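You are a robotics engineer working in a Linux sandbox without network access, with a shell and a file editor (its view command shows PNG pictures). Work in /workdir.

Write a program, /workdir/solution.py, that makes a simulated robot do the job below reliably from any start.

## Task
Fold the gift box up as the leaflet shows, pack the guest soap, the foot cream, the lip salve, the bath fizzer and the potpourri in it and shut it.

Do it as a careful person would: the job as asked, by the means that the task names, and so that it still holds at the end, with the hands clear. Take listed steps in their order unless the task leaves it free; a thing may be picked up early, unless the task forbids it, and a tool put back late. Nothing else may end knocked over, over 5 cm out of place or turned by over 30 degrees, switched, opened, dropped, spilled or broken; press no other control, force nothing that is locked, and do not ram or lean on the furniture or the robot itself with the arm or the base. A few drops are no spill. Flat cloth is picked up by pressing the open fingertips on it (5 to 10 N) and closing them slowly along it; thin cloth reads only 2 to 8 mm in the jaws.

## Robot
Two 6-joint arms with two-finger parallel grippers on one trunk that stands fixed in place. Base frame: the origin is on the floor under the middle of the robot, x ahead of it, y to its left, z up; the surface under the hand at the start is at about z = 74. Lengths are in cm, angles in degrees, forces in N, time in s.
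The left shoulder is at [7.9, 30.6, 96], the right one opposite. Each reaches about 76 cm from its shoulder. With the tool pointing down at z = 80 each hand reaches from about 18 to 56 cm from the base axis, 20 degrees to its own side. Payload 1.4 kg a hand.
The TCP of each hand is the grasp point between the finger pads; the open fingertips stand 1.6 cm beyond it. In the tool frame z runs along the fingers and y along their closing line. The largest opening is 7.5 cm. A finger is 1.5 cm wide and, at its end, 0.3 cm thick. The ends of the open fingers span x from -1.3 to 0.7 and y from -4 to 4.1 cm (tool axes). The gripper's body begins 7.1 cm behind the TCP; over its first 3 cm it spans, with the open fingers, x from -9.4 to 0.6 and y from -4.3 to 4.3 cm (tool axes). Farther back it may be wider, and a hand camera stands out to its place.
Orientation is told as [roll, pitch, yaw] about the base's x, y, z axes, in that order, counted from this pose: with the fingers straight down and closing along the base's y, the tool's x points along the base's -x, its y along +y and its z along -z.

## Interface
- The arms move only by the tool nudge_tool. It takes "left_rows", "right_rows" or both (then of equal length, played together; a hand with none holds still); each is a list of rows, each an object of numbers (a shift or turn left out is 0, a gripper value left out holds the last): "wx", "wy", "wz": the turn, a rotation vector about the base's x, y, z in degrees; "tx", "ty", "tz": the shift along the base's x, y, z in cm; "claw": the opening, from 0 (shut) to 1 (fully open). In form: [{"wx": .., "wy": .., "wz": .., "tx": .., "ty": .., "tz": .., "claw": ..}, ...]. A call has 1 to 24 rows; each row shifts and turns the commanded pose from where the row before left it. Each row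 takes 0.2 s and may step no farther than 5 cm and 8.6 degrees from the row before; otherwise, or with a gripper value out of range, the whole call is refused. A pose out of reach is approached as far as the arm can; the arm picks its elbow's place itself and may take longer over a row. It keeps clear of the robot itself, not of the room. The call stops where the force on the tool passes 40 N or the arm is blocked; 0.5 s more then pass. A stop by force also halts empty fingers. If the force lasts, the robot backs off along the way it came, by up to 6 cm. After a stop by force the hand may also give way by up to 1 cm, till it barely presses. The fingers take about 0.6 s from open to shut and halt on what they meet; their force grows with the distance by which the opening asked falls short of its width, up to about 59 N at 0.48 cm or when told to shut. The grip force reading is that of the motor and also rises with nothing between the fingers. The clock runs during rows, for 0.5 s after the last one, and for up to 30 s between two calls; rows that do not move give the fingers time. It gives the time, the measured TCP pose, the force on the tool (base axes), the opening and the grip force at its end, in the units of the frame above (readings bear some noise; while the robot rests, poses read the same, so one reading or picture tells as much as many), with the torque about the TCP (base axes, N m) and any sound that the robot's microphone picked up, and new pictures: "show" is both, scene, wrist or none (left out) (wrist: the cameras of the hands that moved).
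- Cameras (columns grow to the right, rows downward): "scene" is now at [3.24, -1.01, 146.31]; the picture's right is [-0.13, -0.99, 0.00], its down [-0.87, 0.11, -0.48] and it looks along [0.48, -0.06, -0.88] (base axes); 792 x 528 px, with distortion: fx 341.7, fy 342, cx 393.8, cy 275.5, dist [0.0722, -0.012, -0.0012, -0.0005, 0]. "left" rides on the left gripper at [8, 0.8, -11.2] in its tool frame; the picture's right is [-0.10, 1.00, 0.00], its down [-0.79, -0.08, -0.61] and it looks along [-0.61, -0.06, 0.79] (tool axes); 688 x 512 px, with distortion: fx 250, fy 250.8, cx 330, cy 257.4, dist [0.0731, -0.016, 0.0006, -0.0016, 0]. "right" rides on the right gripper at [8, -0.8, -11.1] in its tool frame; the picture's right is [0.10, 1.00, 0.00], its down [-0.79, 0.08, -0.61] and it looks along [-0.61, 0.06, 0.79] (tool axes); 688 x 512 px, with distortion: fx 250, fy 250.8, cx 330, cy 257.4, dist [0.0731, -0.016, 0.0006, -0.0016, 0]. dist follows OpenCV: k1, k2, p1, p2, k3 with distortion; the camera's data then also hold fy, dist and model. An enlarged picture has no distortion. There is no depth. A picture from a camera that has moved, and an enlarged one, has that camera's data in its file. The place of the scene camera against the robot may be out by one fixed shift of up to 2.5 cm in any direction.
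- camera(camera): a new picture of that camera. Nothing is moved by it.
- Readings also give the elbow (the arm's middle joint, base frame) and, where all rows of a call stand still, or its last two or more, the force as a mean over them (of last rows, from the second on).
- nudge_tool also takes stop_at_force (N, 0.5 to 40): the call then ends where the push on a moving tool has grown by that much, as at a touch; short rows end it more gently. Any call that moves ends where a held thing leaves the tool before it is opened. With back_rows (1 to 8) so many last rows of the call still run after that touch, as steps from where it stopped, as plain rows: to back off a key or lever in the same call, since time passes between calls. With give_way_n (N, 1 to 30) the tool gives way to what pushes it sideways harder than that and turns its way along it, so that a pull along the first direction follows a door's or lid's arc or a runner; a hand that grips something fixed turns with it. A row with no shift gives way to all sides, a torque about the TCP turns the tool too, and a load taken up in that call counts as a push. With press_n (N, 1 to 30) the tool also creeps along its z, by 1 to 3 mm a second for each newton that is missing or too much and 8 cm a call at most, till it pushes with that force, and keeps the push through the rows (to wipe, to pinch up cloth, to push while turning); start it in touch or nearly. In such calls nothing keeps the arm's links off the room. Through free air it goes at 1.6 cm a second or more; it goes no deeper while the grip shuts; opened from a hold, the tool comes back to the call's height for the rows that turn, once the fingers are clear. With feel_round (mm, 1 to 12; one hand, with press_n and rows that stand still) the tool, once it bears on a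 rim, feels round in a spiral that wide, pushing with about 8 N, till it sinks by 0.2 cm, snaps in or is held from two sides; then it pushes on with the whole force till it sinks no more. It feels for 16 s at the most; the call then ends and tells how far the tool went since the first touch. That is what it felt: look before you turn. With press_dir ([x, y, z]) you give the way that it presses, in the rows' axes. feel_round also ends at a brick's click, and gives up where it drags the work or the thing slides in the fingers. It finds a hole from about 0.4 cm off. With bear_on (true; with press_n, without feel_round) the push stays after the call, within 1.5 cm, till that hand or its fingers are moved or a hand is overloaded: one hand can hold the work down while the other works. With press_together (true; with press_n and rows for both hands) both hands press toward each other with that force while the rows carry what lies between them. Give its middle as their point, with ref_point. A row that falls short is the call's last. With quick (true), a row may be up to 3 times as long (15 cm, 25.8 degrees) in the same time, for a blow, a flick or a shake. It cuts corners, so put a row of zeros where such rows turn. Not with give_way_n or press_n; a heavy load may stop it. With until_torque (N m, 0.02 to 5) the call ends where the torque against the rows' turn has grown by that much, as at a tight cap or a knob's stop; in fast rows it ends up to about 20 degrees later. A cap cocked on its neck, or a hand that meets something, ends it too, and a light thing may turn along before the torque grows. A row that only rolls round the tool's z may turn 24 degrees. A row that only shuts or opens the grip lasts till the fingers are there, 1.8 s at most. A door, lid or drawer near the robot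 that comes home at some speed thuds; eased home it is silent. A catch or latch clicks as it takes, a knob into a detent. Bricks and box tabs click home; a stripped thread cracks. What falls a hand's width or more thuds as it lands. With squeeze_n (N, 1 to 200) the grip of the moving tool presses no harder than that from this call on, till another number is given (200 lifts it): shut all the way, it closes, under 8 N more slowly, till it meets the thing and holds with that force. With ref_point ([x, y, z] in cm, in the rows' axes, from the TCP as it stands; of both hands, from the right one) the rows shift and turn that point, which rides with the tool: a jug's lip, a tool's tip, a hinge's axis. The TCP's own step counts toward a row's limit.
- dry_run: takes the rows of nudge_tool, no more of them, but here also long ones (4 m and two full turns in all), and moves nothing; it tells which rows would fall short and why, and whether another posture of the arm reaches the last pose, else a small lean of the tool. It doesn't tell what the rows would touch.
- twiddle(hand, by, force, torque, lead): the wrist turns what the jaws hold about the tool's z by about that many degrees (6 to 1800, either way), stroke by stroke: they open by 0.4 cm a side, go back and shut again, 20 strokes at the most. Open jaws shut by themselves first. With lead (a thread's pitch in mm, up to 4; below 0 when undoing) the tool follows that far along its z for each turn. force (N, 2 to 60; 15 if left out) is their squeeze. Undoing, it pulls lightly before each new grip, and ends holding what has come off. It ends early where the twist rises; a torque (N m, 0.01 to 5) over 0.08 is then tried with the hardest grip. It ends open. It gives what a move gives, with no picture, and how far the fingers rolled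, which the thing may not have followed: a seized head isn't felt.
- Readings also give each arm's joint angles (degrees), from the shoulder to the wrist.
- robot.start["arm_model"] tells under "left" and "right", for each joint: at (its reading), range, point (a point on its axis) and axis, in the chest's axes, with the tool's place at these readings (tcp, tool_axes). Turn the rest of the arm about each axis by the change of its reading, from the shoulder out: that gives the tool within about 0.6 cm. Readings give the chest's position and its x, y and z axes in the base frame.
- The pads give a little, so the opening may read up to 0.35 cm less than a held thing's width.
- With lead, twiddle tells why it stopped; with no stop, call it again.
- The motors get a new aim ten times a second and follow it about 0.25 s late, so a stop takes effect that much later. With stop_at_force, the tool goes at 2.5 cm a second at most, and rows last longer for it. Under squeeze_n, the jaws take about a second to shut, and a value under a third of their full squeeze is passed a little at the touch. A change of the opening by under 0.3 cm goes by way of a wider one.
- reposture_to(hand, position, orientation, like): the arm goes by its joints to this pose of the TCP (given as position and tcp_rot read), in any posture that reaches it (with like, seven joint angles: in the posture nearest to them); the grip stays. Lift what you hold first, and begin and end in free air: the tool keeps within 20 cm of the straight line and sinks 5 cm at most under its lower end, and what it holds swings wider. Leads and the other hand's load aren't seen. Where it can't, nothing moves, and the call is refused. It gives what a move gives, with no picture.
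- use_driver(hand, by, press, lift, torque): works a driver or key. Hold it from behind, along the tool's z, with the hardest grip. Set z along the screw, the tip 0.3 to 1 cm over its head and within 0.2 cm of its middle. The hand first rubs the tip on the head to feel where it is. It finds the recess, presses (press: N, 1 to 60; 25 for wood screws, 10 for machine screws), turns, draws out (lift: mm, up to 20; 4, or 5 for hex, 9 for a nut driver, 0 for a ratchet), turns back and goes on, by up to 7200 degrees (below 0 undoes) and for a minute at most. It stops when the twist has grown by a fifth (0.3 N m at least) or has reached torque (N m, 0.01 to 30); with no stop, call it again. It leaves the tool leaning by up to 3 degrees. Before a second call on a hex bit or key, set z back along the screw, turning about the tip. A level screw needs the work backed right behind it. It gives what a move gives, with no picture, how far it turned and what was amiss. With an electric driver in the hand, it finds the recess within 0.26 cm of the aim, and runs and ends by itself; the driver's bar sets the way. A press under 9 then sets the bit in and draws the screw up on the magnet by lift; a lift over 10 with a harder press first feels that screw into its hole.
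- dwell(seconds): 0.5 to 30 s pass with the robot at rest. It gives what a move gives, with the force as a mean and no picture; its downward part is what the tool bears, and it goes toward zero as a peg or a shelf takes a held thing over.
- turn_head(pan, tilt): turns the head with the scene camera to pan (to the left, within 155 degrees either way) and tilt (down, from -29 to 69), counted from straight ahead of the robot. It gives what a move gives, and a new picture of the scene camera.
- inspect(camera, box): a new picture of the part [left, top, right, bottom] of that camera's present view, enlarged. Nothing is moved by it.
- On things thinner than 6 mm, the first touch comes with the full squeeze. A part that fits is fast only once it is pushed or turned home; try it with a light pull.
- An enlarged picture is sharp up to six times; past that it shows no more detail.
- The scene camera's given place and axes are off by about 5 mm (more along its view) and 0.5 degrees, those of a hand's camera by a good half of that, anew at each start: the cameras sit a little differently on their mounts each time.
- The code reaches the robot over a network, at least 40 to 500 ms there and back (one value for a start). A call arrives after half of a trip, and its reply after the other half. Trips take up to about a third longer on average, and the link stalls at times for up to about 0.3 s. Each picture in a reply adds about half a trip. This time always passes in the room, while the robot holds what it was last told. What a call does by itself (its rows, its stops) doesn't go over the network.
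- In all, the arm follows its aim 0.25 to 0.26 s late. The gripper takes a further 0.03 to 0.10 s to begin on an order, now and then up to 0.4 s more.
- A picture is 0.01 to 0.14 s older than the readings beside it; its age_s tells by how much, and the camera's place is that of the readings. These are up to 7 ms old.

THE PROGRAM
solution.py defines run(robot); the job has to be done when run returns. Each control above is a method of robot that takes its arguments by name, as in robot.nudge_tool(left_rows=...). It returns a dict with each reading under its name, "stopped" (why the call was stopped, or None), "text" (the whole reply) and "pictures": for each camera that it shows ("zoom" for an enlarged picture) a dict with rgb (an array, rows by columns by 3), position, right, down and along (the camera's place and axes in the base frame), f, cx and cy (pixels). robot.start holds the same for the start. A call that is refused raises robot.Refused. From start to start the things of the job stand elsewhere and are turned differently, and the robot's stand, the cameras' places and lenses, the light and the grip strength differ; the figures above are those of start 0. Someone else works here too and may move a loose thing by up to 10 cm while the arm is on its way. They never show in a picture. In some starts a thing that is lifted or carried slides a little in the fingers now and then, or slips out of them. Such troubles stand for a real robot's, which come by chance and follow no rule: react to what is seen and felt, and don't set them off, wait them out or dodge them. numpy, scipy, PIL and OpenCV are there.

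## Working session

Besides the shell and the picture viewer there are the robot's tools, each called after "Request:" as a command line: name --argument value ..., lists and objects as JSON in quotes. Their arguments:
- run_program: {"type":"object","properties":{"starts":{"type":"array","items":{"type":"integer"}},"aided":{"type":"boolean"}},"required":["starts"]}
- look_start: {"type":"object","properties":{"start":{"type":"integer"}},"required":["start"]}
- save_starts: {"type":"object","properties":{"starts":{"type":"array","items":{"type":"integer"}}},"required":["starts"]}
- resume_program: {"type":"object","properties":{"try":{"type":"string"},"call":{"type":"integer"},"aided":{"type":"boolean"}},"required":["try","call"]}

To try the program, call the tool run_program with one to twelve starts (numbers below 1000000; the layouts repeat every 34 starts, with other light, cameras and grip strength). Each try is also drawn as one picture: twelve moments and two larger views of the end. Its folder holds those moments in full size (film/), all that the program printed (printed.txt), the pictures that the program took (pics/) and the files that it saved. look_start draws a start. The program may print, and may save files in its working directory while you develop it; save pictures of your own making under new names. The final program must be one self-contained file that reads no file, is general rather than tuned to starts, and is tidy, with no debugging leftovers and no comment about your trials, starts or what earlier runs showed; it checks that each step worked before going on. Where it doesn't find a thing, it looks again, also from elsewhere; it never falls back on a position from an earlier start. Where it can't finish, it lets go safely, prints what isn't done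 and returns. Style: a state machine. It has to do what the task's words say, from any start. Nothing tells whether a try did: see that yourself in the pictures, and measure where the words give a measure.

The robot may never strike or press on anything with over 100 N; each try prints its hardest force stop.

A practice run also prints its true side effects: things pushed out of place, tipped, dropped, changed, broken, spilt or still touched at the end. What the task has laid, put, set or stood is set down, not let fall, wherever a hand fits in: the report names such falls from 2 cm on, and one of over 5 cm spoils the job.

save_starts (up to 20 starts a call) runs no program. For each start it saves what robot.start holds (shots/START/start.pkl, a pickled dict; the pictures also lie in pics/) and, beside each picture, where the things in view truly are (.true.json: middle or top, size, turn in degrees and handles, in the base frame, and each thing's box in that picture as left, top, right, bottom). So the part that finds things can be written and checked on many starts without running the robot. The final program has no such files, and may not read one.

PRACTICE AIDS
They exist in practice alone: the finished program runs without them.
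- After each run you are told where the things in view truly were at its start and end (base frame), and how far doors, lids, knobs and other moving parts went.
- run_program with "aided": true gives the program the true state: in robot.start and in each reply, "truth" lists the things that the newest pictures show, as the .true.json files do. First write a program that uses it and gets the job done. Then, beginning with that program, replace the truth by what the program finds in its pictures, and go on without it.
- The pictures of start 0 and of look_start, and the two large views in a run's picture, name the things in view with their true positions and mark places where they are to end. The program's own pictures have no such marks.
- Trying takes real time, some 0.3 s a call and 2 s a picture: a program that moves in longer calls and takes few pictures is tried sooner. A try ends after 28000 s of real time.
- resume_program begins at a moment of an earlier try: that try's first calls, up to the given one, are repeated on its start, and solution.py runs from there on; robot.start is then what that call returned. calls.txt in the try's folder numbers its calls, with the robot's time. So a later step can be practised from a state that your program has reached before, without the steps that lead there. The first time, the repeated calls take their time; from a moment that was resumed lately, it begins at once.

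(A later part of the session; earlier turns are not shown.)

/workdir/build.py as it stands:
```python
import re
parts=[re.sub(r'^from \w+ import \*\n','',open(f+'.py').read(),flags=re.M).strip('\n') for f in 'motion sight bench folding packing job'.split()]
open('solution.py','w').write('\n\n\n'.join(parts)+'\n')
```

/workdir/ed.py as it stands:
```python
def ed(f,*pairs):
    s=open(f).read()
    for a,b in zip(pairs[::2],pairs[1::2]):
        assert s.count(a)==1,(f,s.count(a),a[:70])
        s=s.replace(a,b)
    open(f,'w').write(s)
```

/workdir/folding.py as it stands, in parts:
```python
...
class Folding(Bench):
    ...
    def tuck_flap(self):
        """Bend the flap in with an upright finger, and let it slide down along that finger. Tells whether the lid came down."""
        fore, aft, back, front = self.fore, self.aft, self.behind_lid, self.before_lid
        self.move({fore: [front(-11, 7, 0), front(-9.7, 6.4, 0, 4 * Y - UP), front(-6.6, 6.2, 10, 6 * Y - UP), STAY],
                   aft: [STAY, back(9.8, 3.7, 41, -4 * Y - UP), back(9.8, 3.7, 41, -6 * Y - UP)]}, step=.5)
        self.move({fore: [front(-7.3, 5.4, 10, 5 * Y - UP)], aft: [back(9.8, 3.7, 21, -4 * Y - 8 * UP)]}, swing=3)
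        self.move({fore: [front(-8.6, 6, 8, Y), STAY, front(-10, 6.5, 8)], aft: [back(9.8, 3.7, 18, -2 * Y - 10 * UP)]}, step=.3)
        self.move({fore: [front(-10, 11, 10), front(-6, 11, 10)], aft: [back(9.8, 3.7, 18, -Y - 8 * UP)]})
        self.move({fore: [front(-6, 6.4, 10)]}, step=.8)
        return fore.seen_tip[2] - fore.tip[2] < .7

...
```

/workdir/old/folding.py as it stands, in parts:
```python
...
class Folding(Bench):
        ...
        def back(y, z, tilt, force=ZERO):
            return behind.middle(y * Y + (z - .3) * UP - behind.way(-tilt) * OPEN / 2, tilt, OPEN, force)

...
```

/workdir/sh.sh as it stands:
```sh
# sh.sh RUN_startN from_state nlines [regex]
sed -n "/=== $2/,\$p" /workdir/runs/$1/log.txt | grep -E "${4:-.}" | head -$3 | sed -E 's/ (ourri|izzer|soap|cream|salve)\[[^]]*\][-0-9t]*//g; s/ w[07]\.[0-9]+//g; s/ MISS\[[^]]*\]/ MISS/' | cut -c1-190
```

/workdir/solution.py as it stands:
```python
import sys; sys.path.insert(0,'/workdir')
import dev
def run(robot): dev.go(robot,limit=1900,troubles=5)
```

```bash
cd /workdir; for d in runs/065_*; do echo "$(basename $d | cut -c10-) $(tail -1 $d/log.txt | sed -E 's/.*END ([a-z]+).*(bw=.*)/\1 \2/') ears$(grep -c '=== ears' $d/log.txt) $(sed -n '/=== ears/,/=== front/p' $d/log.txt | grep LOOK | sed -E 's/.*LOOK \[[^ ]* [^ ]* ([^]]*)\].*share (.{4}).*/\1(\2)/' | tr '\n' ' ')"; done; sh sh.sh 065_start72 shut 30 "lower_lid:288|tuck|PRINT|back_off|release" | head -7 | cut -c1-175; grep -h "tuck_flap:303" runs/06[45]_*/log.txt | sed -E 's/.*tuck_flap:303 //; s/ r\[-?[0-9]+ [^]]*\]//g; s/ w[0-9.]+//g; s/ box[^]]*\]//; s/[lr]\[[^]]*\] //g; s/ (ourri|izzer|soap|cream|salve)\[[^]]*\][-0-9t]*//g' | cut -c1-85
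```

```text
18 done bw=88 lid=94 Nw=88 Fw=88 flap=85 ears3 0.1(0.94) 0.1(0.88) 0.1(0.85) 1.6(0.91) 1.7(0.87) 0.9(0.84) 0.2(0.87) 
46 done bw=87 lid=94 Nw=88 Fw=88 flap=85 ears3 0.3(0.93) 0.3(0.88) -0.1(0.85) 0.7(0.89) 0.7(0.86) 0.9(0.83) 0.5(0.89) 
47 done bw=87 lid=94 Nw=88 Fw=88 flap=85 ears3 0.2(0.96) 0.2(0.88) 0.9(0.85) 1.7(0.92) 1.7(0.88) 0.4(0.85) -0.3(0.89) 
49 done bw=87 lid=94 Nw=88 Fw=88 flap=85 ears3 0.(0.95) 0.1(0.89) 0.2(0.86) 0.8(0.92) 0.9(0.88) 1.(0.85) 0.3(0.88) 
69 done bw=87 lid=95 Nw=88 Fw=88 flap=84 ears3 0.5(0.93) 0.5(0.89) 2.7(0.87) 3.6(0.88) 3.7(0.86) 2.6(0.83) 2.1(0.88) 
70 done bw=87 lid=94 Nw=88 Fw=88 flap=85 ears3 0.7(0.93) 0.7(0.89) 0.9(0.86) 1.9(0.89) 2.(0.87) -0.1(0.86) -0.9(0.92) 
72 done bw=89 lid=94 Nw=88 Fw=88 flap=85 ears3 -0.6(0.96) -0.6(0.89) 0.7(0.86) 1.5(0.93) 1.5(0.85) -1.2(0.87) -1.9(0.90) 
73 done bw=89 lid=94 Nw=88 Fw=88 flap=85 ears3 -0.1(0.93) -0.1(0.88) -0.(0.85) 0.3(0.88) 0.3(0.87) -0.6(0.84) -1.(0.88) 
74 done bw=87 lid=94 Nw=88 Fw=88 flap=85 ears3 0.6(0.95) 0.6(0.89) 1.(0.85) 1.5(0.91) 1.5(0.90) -2.(0.87) -3.1(0.91) 
77 done bw=87 lid=94 Nw=88 Fw=88 flap=85 ears3 -0.3(0.94) -0.3(0.90) -0.2(0.86) 1.2(0.89) 1.2(0.87) 0.4(0.84) -0.3(0.88) 
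[471] lower_lid:288 l[-0.3 6.5 5.9] e[-0.3 -0.6 -0.1] F[1 1 -2] Nbe=90 bw=90 lid=62
[476] tuck_flap:301 l[-0.1 6.8 6.7] e[-0.1 -0.3 0.6] F[1 7 1] r[-0.2 -6.9 6.2] e[-0.2 -0.2 0.] F[4 -6 1] box[40. 0.3 2.] bw=83 flap=100
[477] tuck_flap:303 l[-0. 6.1 6.4] e[-0. -0.2 1.5] r[-3 2 0] F[2 0 0] r[-0.1 -8. 5.4] e[-0.1 -0.7 0.1] F[0 -1 -1] box[40. 0.2 2.] bw=90 lid=70 !!['stopped in row 7 (left hand)
PRINT shut: stopped in row 7 (left hand): the force on the tool passed its limit at 40 N (the readings are from after the stop); the commanded pose is now the measured one
[478] back_off:43 l[-0. 6.1 6.4] e[0. 0. 0.] F[1 1 1] r[-0.1 -8. 5.5] e[0. 0. 0.] F[0 -2 -1]
[479] release:123 l[-1. 8.2 10.8] e[-0.1 0. -0.1] F[6 -3 -1] box[40. 0.3 2.] bw=86 lid=74 flap=94
[481] back_off:43 l[-1.1 8.3 14.] e[-0.2 0.2 -0.] F[-1 -1 -2] r[-0.1 -8. 5.5] e[-0.1 0. 0.] F[0 -1 -1]
e[-0.6 -0. 1.3] F[-6 13 15] e[-0.2 -0.4 0.] F[0 -5 2] bw=90 flap=100
e[-0.4 -0.1 1.5] F[-6 12 16] e[-0. -0.2 -0.1] F[2 -5 2] bw=90 flap=101
e[-0.4 0. 1.5] F[-4 14 17] e[0.1 -0.3 -0.2] F[-2 -8 3] bw=90 lid=66
e[-0.7 0.1 1.6] F[0 14 18] e[0.2 -0.4 -0.] F[-1 -8 1] bw=90 flap=101
e[-0.1 -0.4 -0.5] F[3 -5 2] e[-0.4 0.1 1.5] F[-2 16 19] bw=90 lid=65
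e[-0.4 0. 1.5] F[-3 16 18] e[-0. -0.6 0.] F[-1 -7 2] bw=90 flap=100
e[-0.2 0.1 1.4] F[-3 14 17] e[0.1 -0.4 -0.2] F[3 -6 5] bw=90 flap=101
e[-0.2 0.5 1.5] F[-3 15 17] e[-0.2 -0.2 -0.] F[0 -6 2] bw=90 flap=100
e[-0.1 -0.1 1.4] F[-4 15 17] e[-0. -0.3 -0.1] F[3 -6 3] bw=90 flap=100
e[-0. -0.1 1.6] F[-7 15 18] e[-0.2 -0.2 -0.2] F[1 -5 2] bw=90 flap=101
e[-0.2 -0.2 1.5] F[-4 11 14] e[0. -0.3 0.2] F[2 -5 1] bw=90 lid=67 flap=100
e[-0.3 0.1 1.7] F[-3 15 19] e[-0.1 -0.6 -0.1] F[4 -6 2] bw=90 lid=65 flap=103
e[-0.4 -0.1 1.1] F[-2 12 14] e[-0.2 -0.5 0.1] F[-1 -8 2] bw=90 lid=69
e[-0.3 0.1 1.4] F[-5 14 17] e[-0.2 -0.2 -0.] F[-2 -7 2] bw=90 flap=100
e[-0.2 -0.1 1.5] F[-5 15 17] e[-0.2 -0.3 -0.2] F[0 -6 3] bw=90
e[-0.2 0.2 1.4] F[-5 15 16] e[0. -0.3 -0.] F[2 -5 2] bw=90 lid=68 flap=100
e[-0. -0.2 1.5] F[2 0 0] e[-0.1 -0.7 0.1] F[0 -1 -1] bw=90 lid=70 !!['stopped in row 
e[-0.8 0.2 1.2] F[-4 13 16] e[-0.2 -0. 0.1] F[4 -5 1] bw=90 flap=100
e[-0.4 -0.1 1.3] F[-7 15 18] e[-0.5 -0.4 0.1] F[2 -6 3] bw=90 lid=67 flap=100
e[-0.5 -0. 1.4] F[-6 11 12] e[-0.1 -0. -0.1] F[1 -6 1] bw=90 flap=101
e[-0.6 0. 1.4] F[-4 12 16] e[-0.1 -0.3 0.1] F[3 -5 3] bw=90 lid=67 flap=100
```

```bash
cd /workdir && python3 - <<'E'
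from ed import ed
ed('folding.py',"aft: [back(9.8, 3.7, 21, -4 * Y - 8 * UP)]}, swing=3)","aft: [back(9.8, 3.7, 23, -3.5 * Y - 6.5 * UP)]}, swing=2.5)")
E
python3 build.py && python3 -c "import solution" && python3 -m pyflakes solution.py 2>&1 | head; awk 'length>140' solution.py | wc -l; grep -nE "open\(|pickle|truth|import " solution.py; cp solution.py old/sol_0735.py
```

```text
python3.13: No module named pyflakes
0
2:import contextlib
3:import itertools
4:import re
6:import cv2
7:import numpy as np
8:from scipy.ndimage import map_coordinates
9:from scipy.optimize import least_squares
10:from scipy.spatial.distance import cdist
11:from scipy.spatial.transform import Rotation
```

Request:
run_program --starts '[20,21,22,23,24,25,26,27,28,29]'

```text
start 20: the program ran to its end; ended at 1119 s after 509 calls; force stops 0; side effects: none; picture: runs/066_start20/film.png
truly, at the start (base frame, cm): gift box middle [45.3, -7.8, 74.1], turned 0.0 degrees; guest soap middle [40.9, -36.6, 75.0], turned 43.0 degrees; gift box inside top [45.3, -7.7, 74.3], turned 0.0 degrees; foot cream middle [71.0, -24.0, 75.0], turned 156.0 degrees; lip salve middle [55.5, -41.0, 74.8], turned 141.0 degrees; bath fizzer middle [36.4, 32.9, 75.0], turned -22.0 degrees; potpourri middle [69.0, 35.5, 75.0], turned -99.0 degrees; gift box left front ear middle [34.0, -19.5, 74.1], turned to -0.0 degrees (shut 90.0, open 0.0); gift box inner wall middle [45.2, -25.3, 74.1], turned to 0.0 degrees (shut 90.0, open 0.0); gift box wall top middle [45.2, -22.4, 74.1], turned to -0.0 degrees (shut 90.0, open 0.0); gift box front wall middle [45.2, -19.6, 74.1], turned to -0.0 degrees (shut 90.0, open 0.0); gift box left back ear middle [34.2, 3.9, 74.1], turned to 0.0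 degrees (shut 90.0, open 0.0); gift box left side middle [34.1, -7.7, 74.1], turned to 0.0 degrees (shut 90.0, open 0.0); gift box left lid wing middle [35.3, 15.5, 74.1], turned to 0.0 degrees (shut 90.0, open 0.0); gift box right front ear middle [56.4, -19.7, 74.1], turned to -0.0 degrees (shut 90.0, open 0.0); gift box back wall middle [45.4, 3.9, 74.1], turned to -0.0 degrees (shut 90.0, open 0.0)
truly, at the end (base frame, cm): gift box middle [37.6, 0.3, 74.1], turned -1.0 degrees; lip salve middle [37.2, 0.3, 75.1], turned -158.0 degrees; bath fizzer middle [33.1, 4.4, 75.3], turned -159.0 degrees; potpourri middle [41.3, 4.8, 75.3], turned 179.0 degrees; gift box left front ear middle [31.7, -8.5, 76.7], turned to 89.6 degrees (shut 90.0, open 0.0); gift box wall top middle [37.4, -8.6, 79.3], turned to 87.5 degrees (shut 90.0, open 0.0); gift box left back ear middle [31.9, 9.2, 76.7], turned to 89.5 degrees (shut 90.0, open 0.0)
truly, parts that move: gift box left front ear turns from 90 (shut) to 0 (open) degrees: -0 at the start, -61.4 to 154.7 on the way, 89.6 at the end; gift box inner wall turns from 90 (shut) to 0 (open) degrees: 0 at the start, 0 to 108.4 on the way, 91.7 at the end; gift box wall top turns from 90 (shut) to 0 (open) degrees: -0 at the start, -0 to 97 on the way, 87.5 at the end; gift box front wall turns from 90 (shut) to 0 (open) degrees: -0 at the start, -0.3 to 90.6 on the way, 89.4 at the end; gift box left back ear turns from 90 (shut) to 0 (open) degrees: 0 at the start, -61.3 to 153.9 on the way, 89.5 at the end; gift box left side turns from 90 (shut) to 0 (open) degrees: 0 at the start, 0 to 155.9 on the way, 90.2 at the end; gift box left lid wing turns from 90 (shut) to 0 (open) degrees: 0 at the start, 0 to 146.4 on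 the way, 88 at the end; gift box right front ear turns from 90 (shut) to 0 (open) degrees: -0 at the start, -15.5 to 155.2 on the way, 89.6 at the end
pack: stopped in row 7 (right hand): the held thing left the tool; the commanded pose is now the measured one

start 21: the program ran to its end; ended at 1158 s after 498 calls; force stops 0; side effects: none; picture: runs/066_start21/film.png
truly, at the start (base frame, cm): gift box middle [39.6, -15.1, 74.1], turned -5.0 degrees; guest soap middle [26.4, -46.4, 75.0], turned -176.0 degrees; gift box inside top [39.7, -14.9, 74.3], turned -5.0 degrees; foot cream middle [40.8, -44.3, 75.0], turned 65.0 degrees; lip salve middle [49.2, -57.4, 74.8], turned -25.0 degrees; bath fizzer middle [23.9, 14.6, 75.0], turned 112.0 degrees; potpourri middle [34.9, 26.8, 75.0], turned -147.0 degrees; gift box left back ear middle [29.5, -2.5, 74.1], turned to 0.0 degrees (shut 90.0, open 0.0); gift box left side middle [28.5, -14.1, 74.1], turned to 0.0 degrees (shut 90.0, open 0.0); gift box left lid wing middle [31.5, 9.0, 74.1], turned to 0.0 degrees (shut 90.0, open 0.0); gift box back wall middle [40.7, -3.4, 74.1], turned to -0.0 degrees (shut 90.0, open 0.0); gift box lid middle [41.7, 7.7, 74.1], turned to 0.0 degrees (shut 90.0, open 0.0); gift box left front ear middle [27.4, -25.8, 74.1], turned to -0.0 degrees (shut 90.0, open 0.0); gift box right back ear middle [51.8, -4.5, 74.1], turned to 0.0 degrees (shut 90.0, open 0.0); gift box front wall middle [38.6, -26.8, 74.1], turned to -0.0 degrees (shut 90.0, open 0.0); gift box right side middle [50.8, -16.1, 74.1], turned to 0.0 degrees (shut 90.0, open 0.0)
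truly, at the end (base frame, cm): gift box middle [36.5, -0.6, 74.1], turned -2.0 degrees; guest soap middle [40.3, -4.5, 75.3], turned -91.0 degrees; foot cream middle [33.1, -5.8, 75.3], turned -3.0 degrees; bath fizzer middle [32.6, 3.6, 75.3], turned 79.0 degrees; potpourri middle [40.4, 3.3, 75.3], turned 0.0 degrees; gift box left front ear middle [30.5, -9.3, 76.7], turned to 89.6 degrees (shut 90.0, open 0.0); gift box wall top middle [36.2, -9.5, 79.3], turned to 87.3 degrees (shut 90.0, open 0.0); gift box front wall middle [36.2, -9.8, 76.7], turned to 89.4 degrees (shut 90.0, open 0.0); gift box inner wall middle [36.2, -9.1, 76.8], turned to 91.9 degrees (shut 90.0, open 0.0)
truly, parts that move: gift box left back ear turns from 90 (shut) to 0 (open) degrees: 0 at the start, -36.2 to 154.7 on the way, 89.5 at the end; gift box left side turns from 90 (shut) to 0 (open) degrees: 0 at the start, 0 to 148.8 on the way, 89.7 at the end; gift box left lid wing turns from 90 (shut) to 0 (open) degrees: 0 at the start, 0 to 148.5 on the way, 88 at the end; gift box back wall turns from 90 (shut) to 0 (open) degrees: -0 at the start, -1.9 to 90.5 on the way, 87.6 at the end; gift box lid turns from 90 (shut) to 0 (open) degrees: 0 at the start, -2.7 to 94.6 on the way, 94.5 at the end; gift box left front ear turns from 90 (shut) to 0 (open) degrees: -0 at the start, -36.2 to 153.9 on the way, 89.6 at the end; gift box right back ear turns from 90 (shut) to 0 (open) degrees: 0 at the start, -22.4 to 154.4 on the way, 89.5 at the end; gift box front wall turns from 90 (shut) to 0 (open) degrees: -0 at the start, -0.1 to 90.5 on the way, 89.4 at the end
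near_side: the card is not in the jaws

start 22: the program ran to its end; ended at 1096 s after 514 calls; force stops 0; side effects: none; picture: runs/066_start22/film.png
truly, at the start (base frame, cm): gift box middle [38.9, -10.4, 74.1], turned 18.0 degrees; guest soap middle [63.4, -33.8, 75.0], turned 46.0 degrees; gift box inside top [38.9, -10.3, 74.3], turned 18.0 degrees; foot cream middle [52.6, -37.8, 75.0], turned -88.0 degrees; lip salve middle [57.3, -6.3, 74.8], turned -76.0 degrees; bath fizzer middle [57.8, 35.4, 75.0], turned -8.0 degrees; potpourri middle [42.7, 45.7, 75.0], turned 49.0 degrees; gift box front wall middle [42.5, -21.6, 74.1], turned to -0.0 degrees (shut 90.0, open 0.0); gift box left front ear middle [31.8, -25.0, 74.1], turned to -0.0 degrees (shut 90.0, open 0.0); gift box left side middle [28.2, -13.9, 74.1], turned to 0.0 degrees (shut 90.0, open 0.0); gift box wall top middle [43.4, -24.3, 74.1], turned to -0.0 degrees (shut 90.0, open 0.0); gift box inner wall middle [44.2, -27.1, 74.1], turned to -0.0 degrees (shut 90.0, open 0.0); gift box right front ear middle [53.2, -18.2, 74.1], turned to -0.0 degrees (shut 90.0, open 0.0); gift box right side middle [49.6, -7.0, 74.1], turned to 0.0 degrees (shut 90.0, open 0.0); gift box back wall middle [35.3, 0.7, 74.1], turned to -0.0 degrees (shut 90.0, open 0.0); gift box left back ear middle [24.7, -2.7, 74.1], turned to 0.0 degrees (shut 90.0, open 0.0)
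truly, at the end (base frame, cm): gift box middle [36.6, -1.8, 74.1], turned -1.0 degrees; guest soap middle [40.9, -6.6, 75.3], turned 88.0 degrees; lip salve middle [35.8, -1.7, 75.1], turned -61.0 degrees; bath fizzer middle [32.5, 2.5, 75.3], turned -83.0 degrees; potpourri middle [40.7, 2.4, 75.3], turned 178.0 degrees; gift box left front ear middle [30.6, -10.5, 76.7], turned to 89.6 degrees (shut 90.0, open 0.0); gift box wall top middle [36.4, -10.7, 79.3], turned to 86.2 degrees (shut 90.0, open 0.0)
truly, parts that move: gift box front wall turns from 90 (shut) to 0 (open) degrees: -0 at the start, -0.2 to 90.6 on the way, 89.4 at the end; gift box left front ear turns from 90 (shut) to 0 (open) degrees: -0 at the start, -28.2 to 154.5 on the way, 89.6 at the end; gift box left side turns from 90 (shut) to 0 (open) degrees: 0 at the start, 0 to 146.9 on the way, 89.7 at the end; gift box wall top turns from 90 (shut) to 0 (open) degrees: -0 at the start, -0 to 97.5 on the way, 86.2 at the end; gift box inner wall turns from 90 (shut) to 0 (open) degrees: -0 at the start, -0 to 108.4 on the way, 93 at the end; gift box right front ear turns from 90 (shut) to 0 (open) degrees: -0 at the start, -16.3 to 158.7 on the way, 89.6 at the end; gift box right side turns from 90 (shut) to 0 (open) degrees: 0 at the start, 0 to 142.1 on the way, 88.9 at the end; gift box back wall turns from 90 (shut) to 0 (open) degrees: -0 at the start, -1.9 to 90.5 on the way, 87.6 at the end
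hand_over: the potpourri is not in the jaws

start 23: the program ran to its end; ended at 1108 s after 518 calls; force stops 0; side effects: none; picture: runs/066_start23/film.png
truly, at the start (base frame, cm): gift box middle [44.8, 3.8, 74.1], turned -160.0 degrees; guest soap middle [29.4, -38.0, 75.0], turned -74.0 degrees; gift box inside top [44.8, 3.6, 74.3], turned -160.0 degrees; foot cream middle [43.8, -33.6, 75.0], turned -85.0 degrees; lip salve middle [33.5, -26.6, 74.8], turned -12.0 degrees; bath fizzer middle [31.7, 40.6, 75.0], turned 150.0 degrees; potpourri middle [49.4, 34.1, 75.0], turned 73.0 degrees; gift box right back ear middle [38.1, -11.0, 74.1], turned to 0.0 degrees (shut 90.0, open 0.0); gift box right lid wing middle [43.0, -21.6, 74.1], turned to 0.0 degrees (shut 90.0, open 0.0); gift box lid middle [52.5, -17.8, 74.1], turned to 0.0 degrees (shut 90.0, open 0.0); gift box back wall middle [48.7, -7.3, 74.1], turned to -0.0 degrees (shut 90.0, open 0.0); gift box right side middle [34.2, 0.0, 74.1], turned to 0.0 degrees (shut 90.0, open 0.0); gift box lid flap middle [56.1, -27.9, 74.1], turned to 0.0 degrees (shut 90.0, open 0.0); gift box left lid wing middle [62.2, -14.7, 74.1], turned to 0.0 degrees (shut 90.0, open 0.0); gift box left back ear middle [59.2, -3.4, 74.1], turned to 0.0 degrees (shut 90.0, open 0.0); gift box right front ear middle [30.2, 11.1, 74.1], turned to -0.0 degrees (shut 90.0, open 0.0)
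truly, at the end (base frame, cm): gift box middle [38.0, -0.5, 74.1], turned 178.0 degrees; gift box inside top [38.0, -0.6, 74.3], turned 178.0 degrees; foot cream middle [35.4, 4.5, 75.3], turned 0.0 degrees; lip salve middle [37.2, -1.5, 75.1], turned 35.0 degrees; bath fizzer middle [33.2, -4.7, 75.3], turned 119.0 degrees; potpourri middle [41.8, -4.3, 75.3], turned 0.0 degrees; gift box right front ear middle [32.6, 8.6, 76.7], turned to 89.6 degrees (shut 90.0, open 0.0); gift box right back ear middle [32.0, -9.1, 76.7], turned to 89.5 degrees (shut 90.0, open 0.0)
truly, parts that move: gift box right back ear turns from 90 (shut) to 0 (open) degrees: 0 at the start, -33 to 154.1 on the way, 89.5 at the end; gift box right lid wing turns from 90 (shut) to 0 (open) degrees: 0 at the start, 0 to 149.4 on the way, 88.1 at the end; gift box lid turns from 90 (shut) to 0 (open) degrees: 0 at the start, -2.9 to 94.6 on the way, 94.5 at the end; gift box back wall turns from 90 (shut) to 0 (open) degrees: -0 at the start, -1.9 to 90.5 on the way, 87.6 at the end; gift box right side turns from 90 (shut) to 0 (open) degrees: 0 at the start, 0 to 148.1 on the way, 89.7 at the end; gift box lid flap turns from 90 (shut) to 0 (open) degrees: 0 at the start, -21.7 to 100.2 on the way, 85.2 at the end; gift box left lid wing turns from 90 (shut) to 0 (open) degrees: 0 at the start, -0.5 to 150.1 on the way, 87.9 at the end; gift box left back ear turns from 90 (shut) to 0 (open) degrees: 0 at the start, -24.6 to 158.4 on the way, 89.5 at the end

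start 24: the program ran to its end; ended at 1073 s after 510 calls; force stops 0; side effects: none; picture: runs/066_start24/film.png
truly, at the start (base frame, cm): gift box middle [45.0, -5.5, 74.1], turned -17.0 degrees; guest soap middle [39.6, -41.5, 75.0], turned -154.0 degrees; gift box inside top [45.0, -5.3, 74.3], turned -17.0 degrees; foot cream middle [68.4, -22.1, 75.0], turned -7.0 degrees; lip salve middle [57.1, -31.0, 74.8], turned -76.0 degrees; bath fizzer middle [31.1, 12.3, 75.0], turned -165.0 degrees; potpourri middle [50.5, 37.2, 75.0], turned 19.0 degrees; gift box left back ear middle [37.7, 9.0, 74.1], turned to 0.0 degrees (shut 90.0, open 0.0); gift box inner wall middle [39.9, -22.2, 74.1], turned to 0.0 degrees (shut 90.0, open 0.0); gift box left side middle [34.3, -2.2, 74.1], turned to 0.0 degrees (shut 90.0, open 0.0); gift box left front ear middle [30.8, -13.5, 74.1], turned to -0.0 degrees (shut 90.0, open 0.0); gift box wall top middle [40.7, -19.5, 74.1], turned to -0.0 degrees (shut 90.0, open 0.0); gift box front wall middle [41.6, -16.7, 74.1], turned to -0.0 degrees (shut 90.0, open 0.0); gift box left lid wing middle [42.0, 19.7, 74.1], turned to 0.0 degrees (shut 90.0, open 0.0); gift box back wall middle [48.4, 5.7, 74.1], turned to -0.0 degrees (shut 90.0, open 0.0); gift box right front ear middle [52.3, -20.0, 74.1], turned to -0.0 degrees (shut 90.0, open 0.0)
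truly, at the end (base frame, cm): gift box middle [39.6, -1.3, 74.1], turned 0.0 degrees; foot cream middle [36.9, -6.4, 75.3], turned -1.0 degrees; lip salve middle [38.9, -1.1, 75.1], turned -30.0 degrees; bath fizzer middle [35.0, 3.1, 75.3], turned -179.0 degrees; potpourri middle [43.6, 2.6, 75.3], turned 0.0 degrees; gift box left front ear middle [33.8, -10.1, 76.7], turned to 89.6 degrees (shut 90.0, open 0.0); gift box wall top middle [39.5, -10.1, 79.3], turned to 87.1 degrees (shut 90.0, open 0.0)
truly, parts that move: gift box left back ear turns from 90 (shut) to 0 (open) degrees: 0 at the start, -29.6 to 154.7 on the way, 89.5 at the end; gift box inner wall turns from 90 (shut) to 0 (open) degrees: 0 at the start, 0 to 110.3 on the way, 92.1 at the end; gift box left side turns from 90 (shut) to 0 (open) degrees: 0 at the start, -0.6 to 147.2 on the way, 89.7 at the end; gift box left front ear turns from 90 (shut) to 0 (open) degrees: -0 at the start, -29.6 to 154 on the way, 89.6 at the end; gift box wall top turns from 90 (shut) to 0 (open) degrees: -0 at the start, -0 to 97.5 on the way, 87.1 at the end; gift box front wall turns from 90 (shut) to 0 (open) degrees: -0 at the start, -0.2 to 90.5 on the way, 89.4 at the end; gift box left lid wing turns from 90 (shut) to 0 (open) degrees: 0 at the start, 0 to 151.7 on the way, 88 at the end; gift box back wall turns from 90 (shut) to 0 (open) degrees: -0 at the start, -2.6 to 90.5 on the way, 87.6 at the end

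start 25: the program ran to its end; ended at 1261 s after 482 calls; force stops 0; side effects: none; picture: runs/066_start25/film.png
truly, at the start (base frame, cm): gift box middle [39.6, -11.8, 74.1], turned 24.0 degrees; guest soap middle [28.5, -43.2, 75.0], turned -111.0 degrees; gift box inside top [39.6, -11.7, 74.3], turned 24.0 degrees; foot cream middle [49.7, -40.9, 75.0], turned -112.0 degrees; lip salve middle [38.9, -37.5, 74.8], turned -7.0 degrees; bath fizzer middle [32.1, 40.0, 75.0], turned -129.0 degrees; potpourri middle [49.1, 25.3, 75.0], turned 92.0 degrees; gift box left front ear middle [34.2, -27.1, 74.1], turned to -0.0 degrees (shut 90.0, open 0.0); gift box left side middle [29.4, -16.4, 74.1], turned to 0.0 degrees (shut 90.0, open 0.0); gift box front wall middle [44.4, -22.6, 74.1], turned to -0.0 degrees (shut 90.0, open 0.0); gift box lid flap middle [26.0, 18.9, 74.1], turned to 0.0 degrees (shut 90.0, open 0.0); gift box wall top middle [45.6, -25.2, 74.1], turned to -0.0 degrees (shut 90.0, open 0.0); gift box inner wall middle [46.7, -27.8, 74.1], turned to -0.0 degrees (shut 90.0, open 0.0); gift box left back ear middle [24.7, -5.7, 74.1], turned to 0.0 degrees (shut 90.0, open 0.0); gift box right lid wing middle [39.6, 13.6, 74.1], turned to 0.0 degrees (shut 90.0, open 0.0); gift box back wall middle [34.9, -1.1, 74.1], turned to -0.0 degrees (shut 90.0, open 0.0)
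truly, at the end (base frame, cm): gift box middle [37.6, -2.3, 74.1], turned -1.0 degrees; guest soap middle [42.0, -6.1, 75.3], turned 87.0 degrees; lip salve middle [36.5, -2.1, 75.1], turned 54.0 degrees; bath fizzer middle [33.4, 2.0, 75.3], turned 111.0 degrees; potpourri middle [41.4, 1.7, 75.3], turned -3.0 degrees; gift box left front ear middle [31.8, -11.1, 76.7], turned to 89.6 degrees (shut 90.0, open 0.0); gift box wall top middle [37.5, -11.2, 79.3], turned to 87.0 degrees (shut 90.0, open 0.0)
truly, parts that move: gift box left front ear turns from 90 (shut) to 0 (open) degrees: -0 at the start, -29.6 to 154.5 on the way, 89.6 at the end; gift box left side turns from 90 (shut) to 0 (open) degrees: 0 at the start, 0 to 147.2 on the way, 89.7 at the end; gift box front wall turns from 90 (shut) to 0 (open) degrees: -0 at the start, -0.1 to 90.5 on the way, 89.4 at the end; gift box lid flap turns from 90 (shut) to 0 (open) degrees: 0 at the start, -21.5 to 108.5 on the way, 85.2 at the end; gift box wall top turns from 90 (shut) to 0 (open) degrees: -0 at the start, -0 to 94.9 on the way, 87 at the end; gift box inner wall turns from 90 (shut) to 0 (open) degrees: -0 at the start, -0 to 110.2 on the way, 92.2 at the end; gift box left back ear turns from 90 (shut) to 0 (open) degrees: 0 at the start, -29.6 to 154.8 on the way, 89.5 at the end; gift box right lid wing turns from 90 (shut) to 0 (open) degrees: 0 at the start, 0 to 151.2 on the way, 88.6 at the end

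start 26: the program ran to its end; ended at 1131 s after 481 calls; force stops 0; side effects: none; picture: runs/066_start26/film.png
truly, at the start (base frame, cm): gift box middle [52.8, -19.5, 74.1], turned 2.0 degrees; guest soap middle [54.6, -53.3, 75.0], turned -42.0 degrees; gift box inside top [52.8, -19.3, 74.3], turned 2.0 degrees; foot cream middle [57.5, -44.1, 75.0], turned 161.0 degrees; lip salve middle [46.2, -47.3, 74.8], turned 94.0 degrees; bath fizzer middle [36.1, 10.1, 75.0], turned 171.0 degrees; potpourri middle [39.5, 20.5, 75.0], turned 151.0 degrees; gift box left front ear middle [42.0, -31.6, 74.1], turned to -0.0 degrees (shut 90.0, open 0.0); gift box left lid wing middle [41.7, 3.4, 74.1], turned to 0.0 degrees (shut 90.0, open 0.0); gift box left back ear middle [41.1, -8.2, 74.1], turned to 0.0 degrees (shut 90.0, open 0.0); gift box left side middle [41.5, -19.9, 74.1], turned to 0.0 degrees (shut 90.0, open 0.0); gift box wall top middle [53.3, -34.1, 74.1], turned to -0.0 degrees (shut 90.0, open 0.0); gift box inner wall middle [53.4, -36.9, 74.1], turned to 0.0 degrees (shut 90.0, open 0.0); gift box front wall middle [53.2, -31.2, 74.1], turned to -0.0 degrees (shut 90.0, open 0.0); gift box lid middle [51.9, 3.4, 74.1], turned to 0.0 degrees (shut 90.0, open 0.0); gift box lid flap middle [51.5, 14.2, 74.1], turned to 0.0 degrees (shut 90.0, open 0.0)
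truly, at the end (base frame, cm): gift box middle [41.9, 0.1, 74.1], turned 0.0 degrees; bath fizzer middle [37.5, 4.1, 75.3], turned 142.0 degrees
truly, parts that move: gift box left front ear turns from 90 (shut) to 0 (open) degrees: -0 at the start, -27.9 to 154.3 on the way, 89.6 at the end; gift box left lid wing turns from 90 (shut) to 0 (open) degrees: 0 at the start, 0 to 149.2 on the way, 88 at the end; gift box left back ear turns from 90 (shut) to 0 (open) degrees: 0 at the start, -27.9 to 153.8 on the way, 89.7 at the end; gift box left side turns from 90 (shut) to 0 (open) degrees: 0 at the start, -0.8 to 146.8 on the way, 89.7 at the end; gift box wall top turns from 90 (shut) to 0 (open) degrees: -0 at the start, -0 to 97.7 on the way, 86.2 at the end; gift box inner wall turns from 90 (shut) to 0 (open) degrees: 0 at the start, 0 to 108.1 on the way, 93.1 at the end; gift box front wall turns from 90 (shut) to 0 (open) degrees: -0 at the start, -0.2 to 90.6 on the way, 89.5 at the end; gift box lid turns from 90 (shut) to 0 (open) degrees: 0 at the start, -2.1 to 94.6 on the way, 94.5 at the end

start 27: the program ran to its end; ended at 1196 s after 501 calls; force stops 0; side effects: none; picture: runs/066_start27/film.png
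truly, at the start (base frame, cm): gift box middle [43.8, -9.6, 74.1], turned -4.0 degrees; guest soap middle [29.9, -34.0, 75.0], turned 29.0 degrees; gift box inside top [43.8, -9.4, 74.3], turned -4.0 degrees; foot cream middle [57.8, -37.7, 75.0], turned -3.0 degrees; lip salve middle [46.3, -50.6, 74.8], turned -116.0 degrees; bath fizzer middle [51.2, 32.6, 75.0], turned 127.0 degrees; potpourri middle [29.4, 22.6, 75.0], turned -123.0 degrees; gift box inner wall middle [42.7, -27.0, 74.1], turned to 0.0 degrees (shut 90.0, open 0.0); gift box wall top middle [42.9, -24.2, 74.1], turned to -0.0 degrees (shut 90.0, open 0.0); gift box left back ear middle [33.4, 2.8, 74.1], turned to 0.0 degrees (shut 90.0, open 0.0); gift box front wall middle [43.0, -21.3, 74.1], turned to -0.0 degrees (shut 90.0, open 0.0); gift box left front ear middle [31.9, -20.6, 74.1], turned to -0.0 degrees (shut 90.0, open 0.0); gift box left side middle [32.6, -8.9, 74.1], turned to 0.0 degrees (shut 90.0, open 0.0); gift box left lid wing middle [35.2, 14.3, 74.1], turned to 0.0 degrees (shut 90.0, open 0.0); gift box right front ear middle [54.2, -22.0, 74.1], turned to -0.0 degrees (shut 90.0, open 0.0); gift box back wall middle [44.6, 2.1, 74.1], turned to -0.0 degrees (shut 90.0, open 0.0)
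truly, at the end (base frame, cm): gift box middle [38.7, -1.4, 74.1], turned 1.0 degrees; guest soap middle [43.5, -5.7, 75.3], turned 90.0 degrees; lip salve middle [37.8, -1.5, 75.1], turned -39.0 degrees; bath fizzer middle [34.1, 2.8, 75.3], turned 83.0 degrees; potpourri middle [42.7, 2.3, 75.3], turned 179.0 degrees; gift box left front ear middle [33.1, -10.3, 76.7], turned to 89.6 degrees (shut 90.0, open 0.0); gift box wall top middle [38.9, -10.2, 79.3], turned to 85.0 degrees (shut 90.0, open 0.0)
truly, parts that move: gift box inner wall turns from 90 (shut) to 0 (open) degrees: 0 at the start, 0 to 109.3 on the way, 94.3 at the end; gift box wall top turns from 90 (shut) to 0 (open) degrees: -0 at the start, -0 to 97.3 on the way, 85 at the end; gift box left back ear turns from 90 (shut) to 0 (open) degrees: 0 at the start, -34.7 to 154.5 on the way, 89.5 at the end; gift box front wall turns from 90 (shut) to 0 (open) degrees: -0 at the start, -0.1 to 90.6 on the way, 89.5 at the end; gift box left front ear turns from 90 (shut) to 0 (open) degrees: -0 at the start, -34.7 to 154.3 on the way, 89.6 at the end; gift box left side turns from 90 (shut) to 0 (open) degrees: 0 at the start, 0 to 148.5 on the way, 89.7 at the end; gift box left lid wing turns from 90 (shut) to 0 (open) degrees: 0 at the start, 0 to 149.1 on the way, 88 at the end; gift box right front ear turns from 90 (shut) to 0 (open) degrees: -0 at the start, -19 to 158.1 on the way, 89.6 at the end
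pack: the guest soap is not in the jaws

start 28: the program ran to its end; ended at 1118 s after 479 calls; force stops 0; side effects: none; picture: runs/066_start28/film.png
truly, at the start (base frame, cm): gift box middle [43.0, -0.3, 74.1], turned 21.0 degrees; guest soap middle [52.4, -32.2, 75.0], turned -36.0 degrees; gift box inside top [42.9, -0.1, 74.3], turned 21.0 degrees; foot cream middle [52.1, -23.4, 75.0], turned 158.0 degrees; lip salve middle [61.2, -25.1, 74.8], turned -160.0 degrees; bath fizzer middle [47.0, 47.7, 75.0], turned 174.0 degrees; potpourri middle [37.3, 52.4, 75.0], turned -151.0 degrees; gift box lid flap middle [31.1, 31.2, 74.1], turned to 0.0 degrees (shut 90.0, open 0.0); gift box right lid wing middle [44.4, 25.1, 74.1], turned to 0.0 degrees (shut 90.0, open 0.0); gift box left front ear middle [36.7, -15.2, 74.1], turned to -0.0 degrees (shut 90.0, open 0.0); gift box lid middle [34.9, 21.2, 74.1], turned to -0.0 degrees (shut 90.0, open 0.0); gift box inner wall middle [49.1, -16.6, 74.1], turned to -0.0 degrees (shut 90.0, open 0.0); gift box left lid wing middle [25.3, 17.9, 74.1], turned to 0.0 degrees (shut 90.0, open 0.0); gift box wall top middle [48.1, -13.9, 74.1], turned to -0.0 degrees (shut 90.0, open 0.0); gift box front wall middle [47.1, -11.2, 74.1], turned to -0.0 degrees (shut 90.0, open 0.0)
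truly, at the end (base frame, cm): gift box middle [37.0, -0.9, 74.1], turned 1.0 degrees; foot cream middle [34.2, -6.1, 75.3], turned -180.0 degrees; lip salve middle [35.9, -1.1, 75.1], turned -113.0 degrees; bath fizzer middle [32.6, 3.2, 75.3], turned 69.0 degrees; potpourri middle [40.7, 3.5, 75.3], turned -177.0 degrees; gift box left front ear middle [31.4, -9.8, 76.7], turned to 89.6 degrees (shut 90.0, open 0.0); gift box wall top middle [37.1, -9.8, 79.3], turned to 86.1 degrees (shut 90.0, open 0.0)
truly, parts that move: gift box lid flap turns from 90 (shut) to 0 (open) degrees: 0 at the start, -19.8 to 105 on the way, 85.2 at the end; gift box right lid wing turns from 90 (shut) to 0 (open) degrees: 0 at the start, 0 to 148.3 on the way, 87.3 at the end; gift box left front ear turns from 90 (shut) to 0 (open) degrees: -0 at the start, -28.8 to 154.6 on the way, 89.6 at the end; gift box lid turns from 90 (shut) to 0 (open) degrees: -0 at the start, -2.9 to 94.6 on the way, 94.5 at the end; gift box inner wall turns from 90 (shut) to 0 (open) degrees: -0 at the start, -0 to 108.5 on the way, 93.1 at the end; gift box left lid wing turns from 90 (shut) to 0 (open) degrees: 0 at the start, 0 to 150.5 on the way, 88.6 at the end; gift box wall top turns from 90 (shut) to 0 (open) degrees: -0 at the start, -0 to 97.4 on the way, 86.1 at the end; gift box front wall turns from 90 (shut) to 0 (open) degrees: -0 at the start, -0.3 to 90.6 on the way, 89.5 at the end

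start 29: the program ran to its end; ended at 842 s after 362 calls; force stops 0; side effects: none; picture: runs/066_start29/film.png
truly, at the start (base frame, cm): gift box middle [48.5, -7.6, 74.1], turned -19.0 degrees; guest soap middle [50.6, -34.5, 75.0], turned 142.0 degrees; gift box inside top [48.5, -7.5, 74.3], turned -19.0 degrees; foot cream middle [77.9, -30.5, 75.0], turned -34.0 degrees; lip salve middle [63.6, -34.9, 74.8], turned 53.0 degrees; bath fizzer middle [59.1, 44.2, 75.0], turned -164.0 degrees; potpourri middle [66.8, 35.0, 75.0], turned 9.0 degrees; gift box inner wall middle [42.9, -24.2, 74.1], turned to 0.0 degrees (shut 90.0, open 0.0); gift box wall top middle [43.8, -21.5, 74.1], turned to -0.0 degrees (shut 90.0, open 0.0); gift box left lid wing middle [46.3, 17.7, 74.1], turned to 0.0 degrees (shut 90.0, open 0.0); gift box left front ear middle [34.1, -15.2, 74.1], turned to -0.0 degrees (shut 90.0, open 0.0); gift box front wall middle [44.7, -18.8, 74.1], turned to -0.0 degrees (shut 90.0, open 0.0); gift box lid flap middle [59.3, 24.2, 74.1], turned to 0.0 degrees (shut 90.0, open 0.0)
truly, at the end (base frame, cm): gift box middle [37.3, 2.1, 74.1], turned -2.0 degrees; guest soap middle [50.6, -34.5, 75.0], turned 142.0 degrees; gift box inside top [37.3, 2.3, 74.3], turned -2.0 degrees; foot cream middle [77.9, -30.5, 75.0], turned -34.0 degrees; lip salve middle [63.6, -34.9, 74.8], turned 53.0 degrees; bath fizzer middle [57.9, 51.7, 76.3], turned -163.0 degrees; potpourri middle [39.5, -17.0, 75.0], turned -15.0 degrees; gift box lid flap middle [38.6, 35.8, 74.2], turned to 0.6 degrees (shut 90.0, open 0.0); gift box left lid wing middle [28.0, 25.8, 74.2], turned to 0.2 degrees (shut 90.0, open 0.0); gift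 box lid middle [38.2, 25.1, 74.2], turned to -0.0 degrees (shut 90.0, open 0.0); gift box right lid wing middle [48.4, 25.0, 74.2], turned to 1.0 degrees (shut 90.0, open 0.0); gift box left back ear middle [31.8, 11.1, 76.7], turned to 90.9 degrees (shut 90.0, open 0.0); gift box back wall middle [37.8, 13.9, 74.2], turned to 0.0 degrees (shut 90.0, open 0.0)
truly, parts that move: gift box inner wall turns from 90 (shut) to 0 (open) degrees: 0 at the start, 0 to 108.3 on the way, 91.7 at the end; gift box wall top turns from 90 (shut) to 0 (open) degrees: -0 at the start, -0 to 97.2 on the way, 87.5 at the end; gift box left lid wing turns from 90 (shut) to 0 (open) degrees: 0 at the start, 0 to 0.2 on the way, 0.2 at the end; gift box left front ear turns from 90 (shut) to 0 (open) degrees: -0 at the start, -28.1 to 155.3 on the way, 89.6 at the end; gift box front wall turns from 90 (shut) to 0 (open) degrees: -0 at the start, -0.1 to 90.5 on the way, 89.4 at the end; gift box lid flap turns from 90 (shut) to 0 (open) degrees: 0 at the start, 0 to 0.7 on the way, 0.6 at the end; gift box left back ear turns from 90 (shut) to 0 (open) degrees: 0 at the start, -28.1 to 155.5 on the way, 90.9 at the end; gift box left side turns from 90 (shut) to 0 (open) degrees: 0 at the start, 0 to 146.9 on the way, 89.1 at the end
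clear: the bath fizzer is not in the jaws
hand_over: the bath fizzer is not in the jaws
hand_over: the bath fizzer is not in the jaws
hand_over: the bath fizzer is not in the jaws
hand_over: the bath fizzer is not in the jaws
hand_over: the bath fizzer is not in the jaws
Gave up in the step "hand_over". Not done: folding the box, packing the lip salve, packing the potpourri, packing the bath fizzer, packing the guest soap, packing the foot cream, shutting the lid.
```

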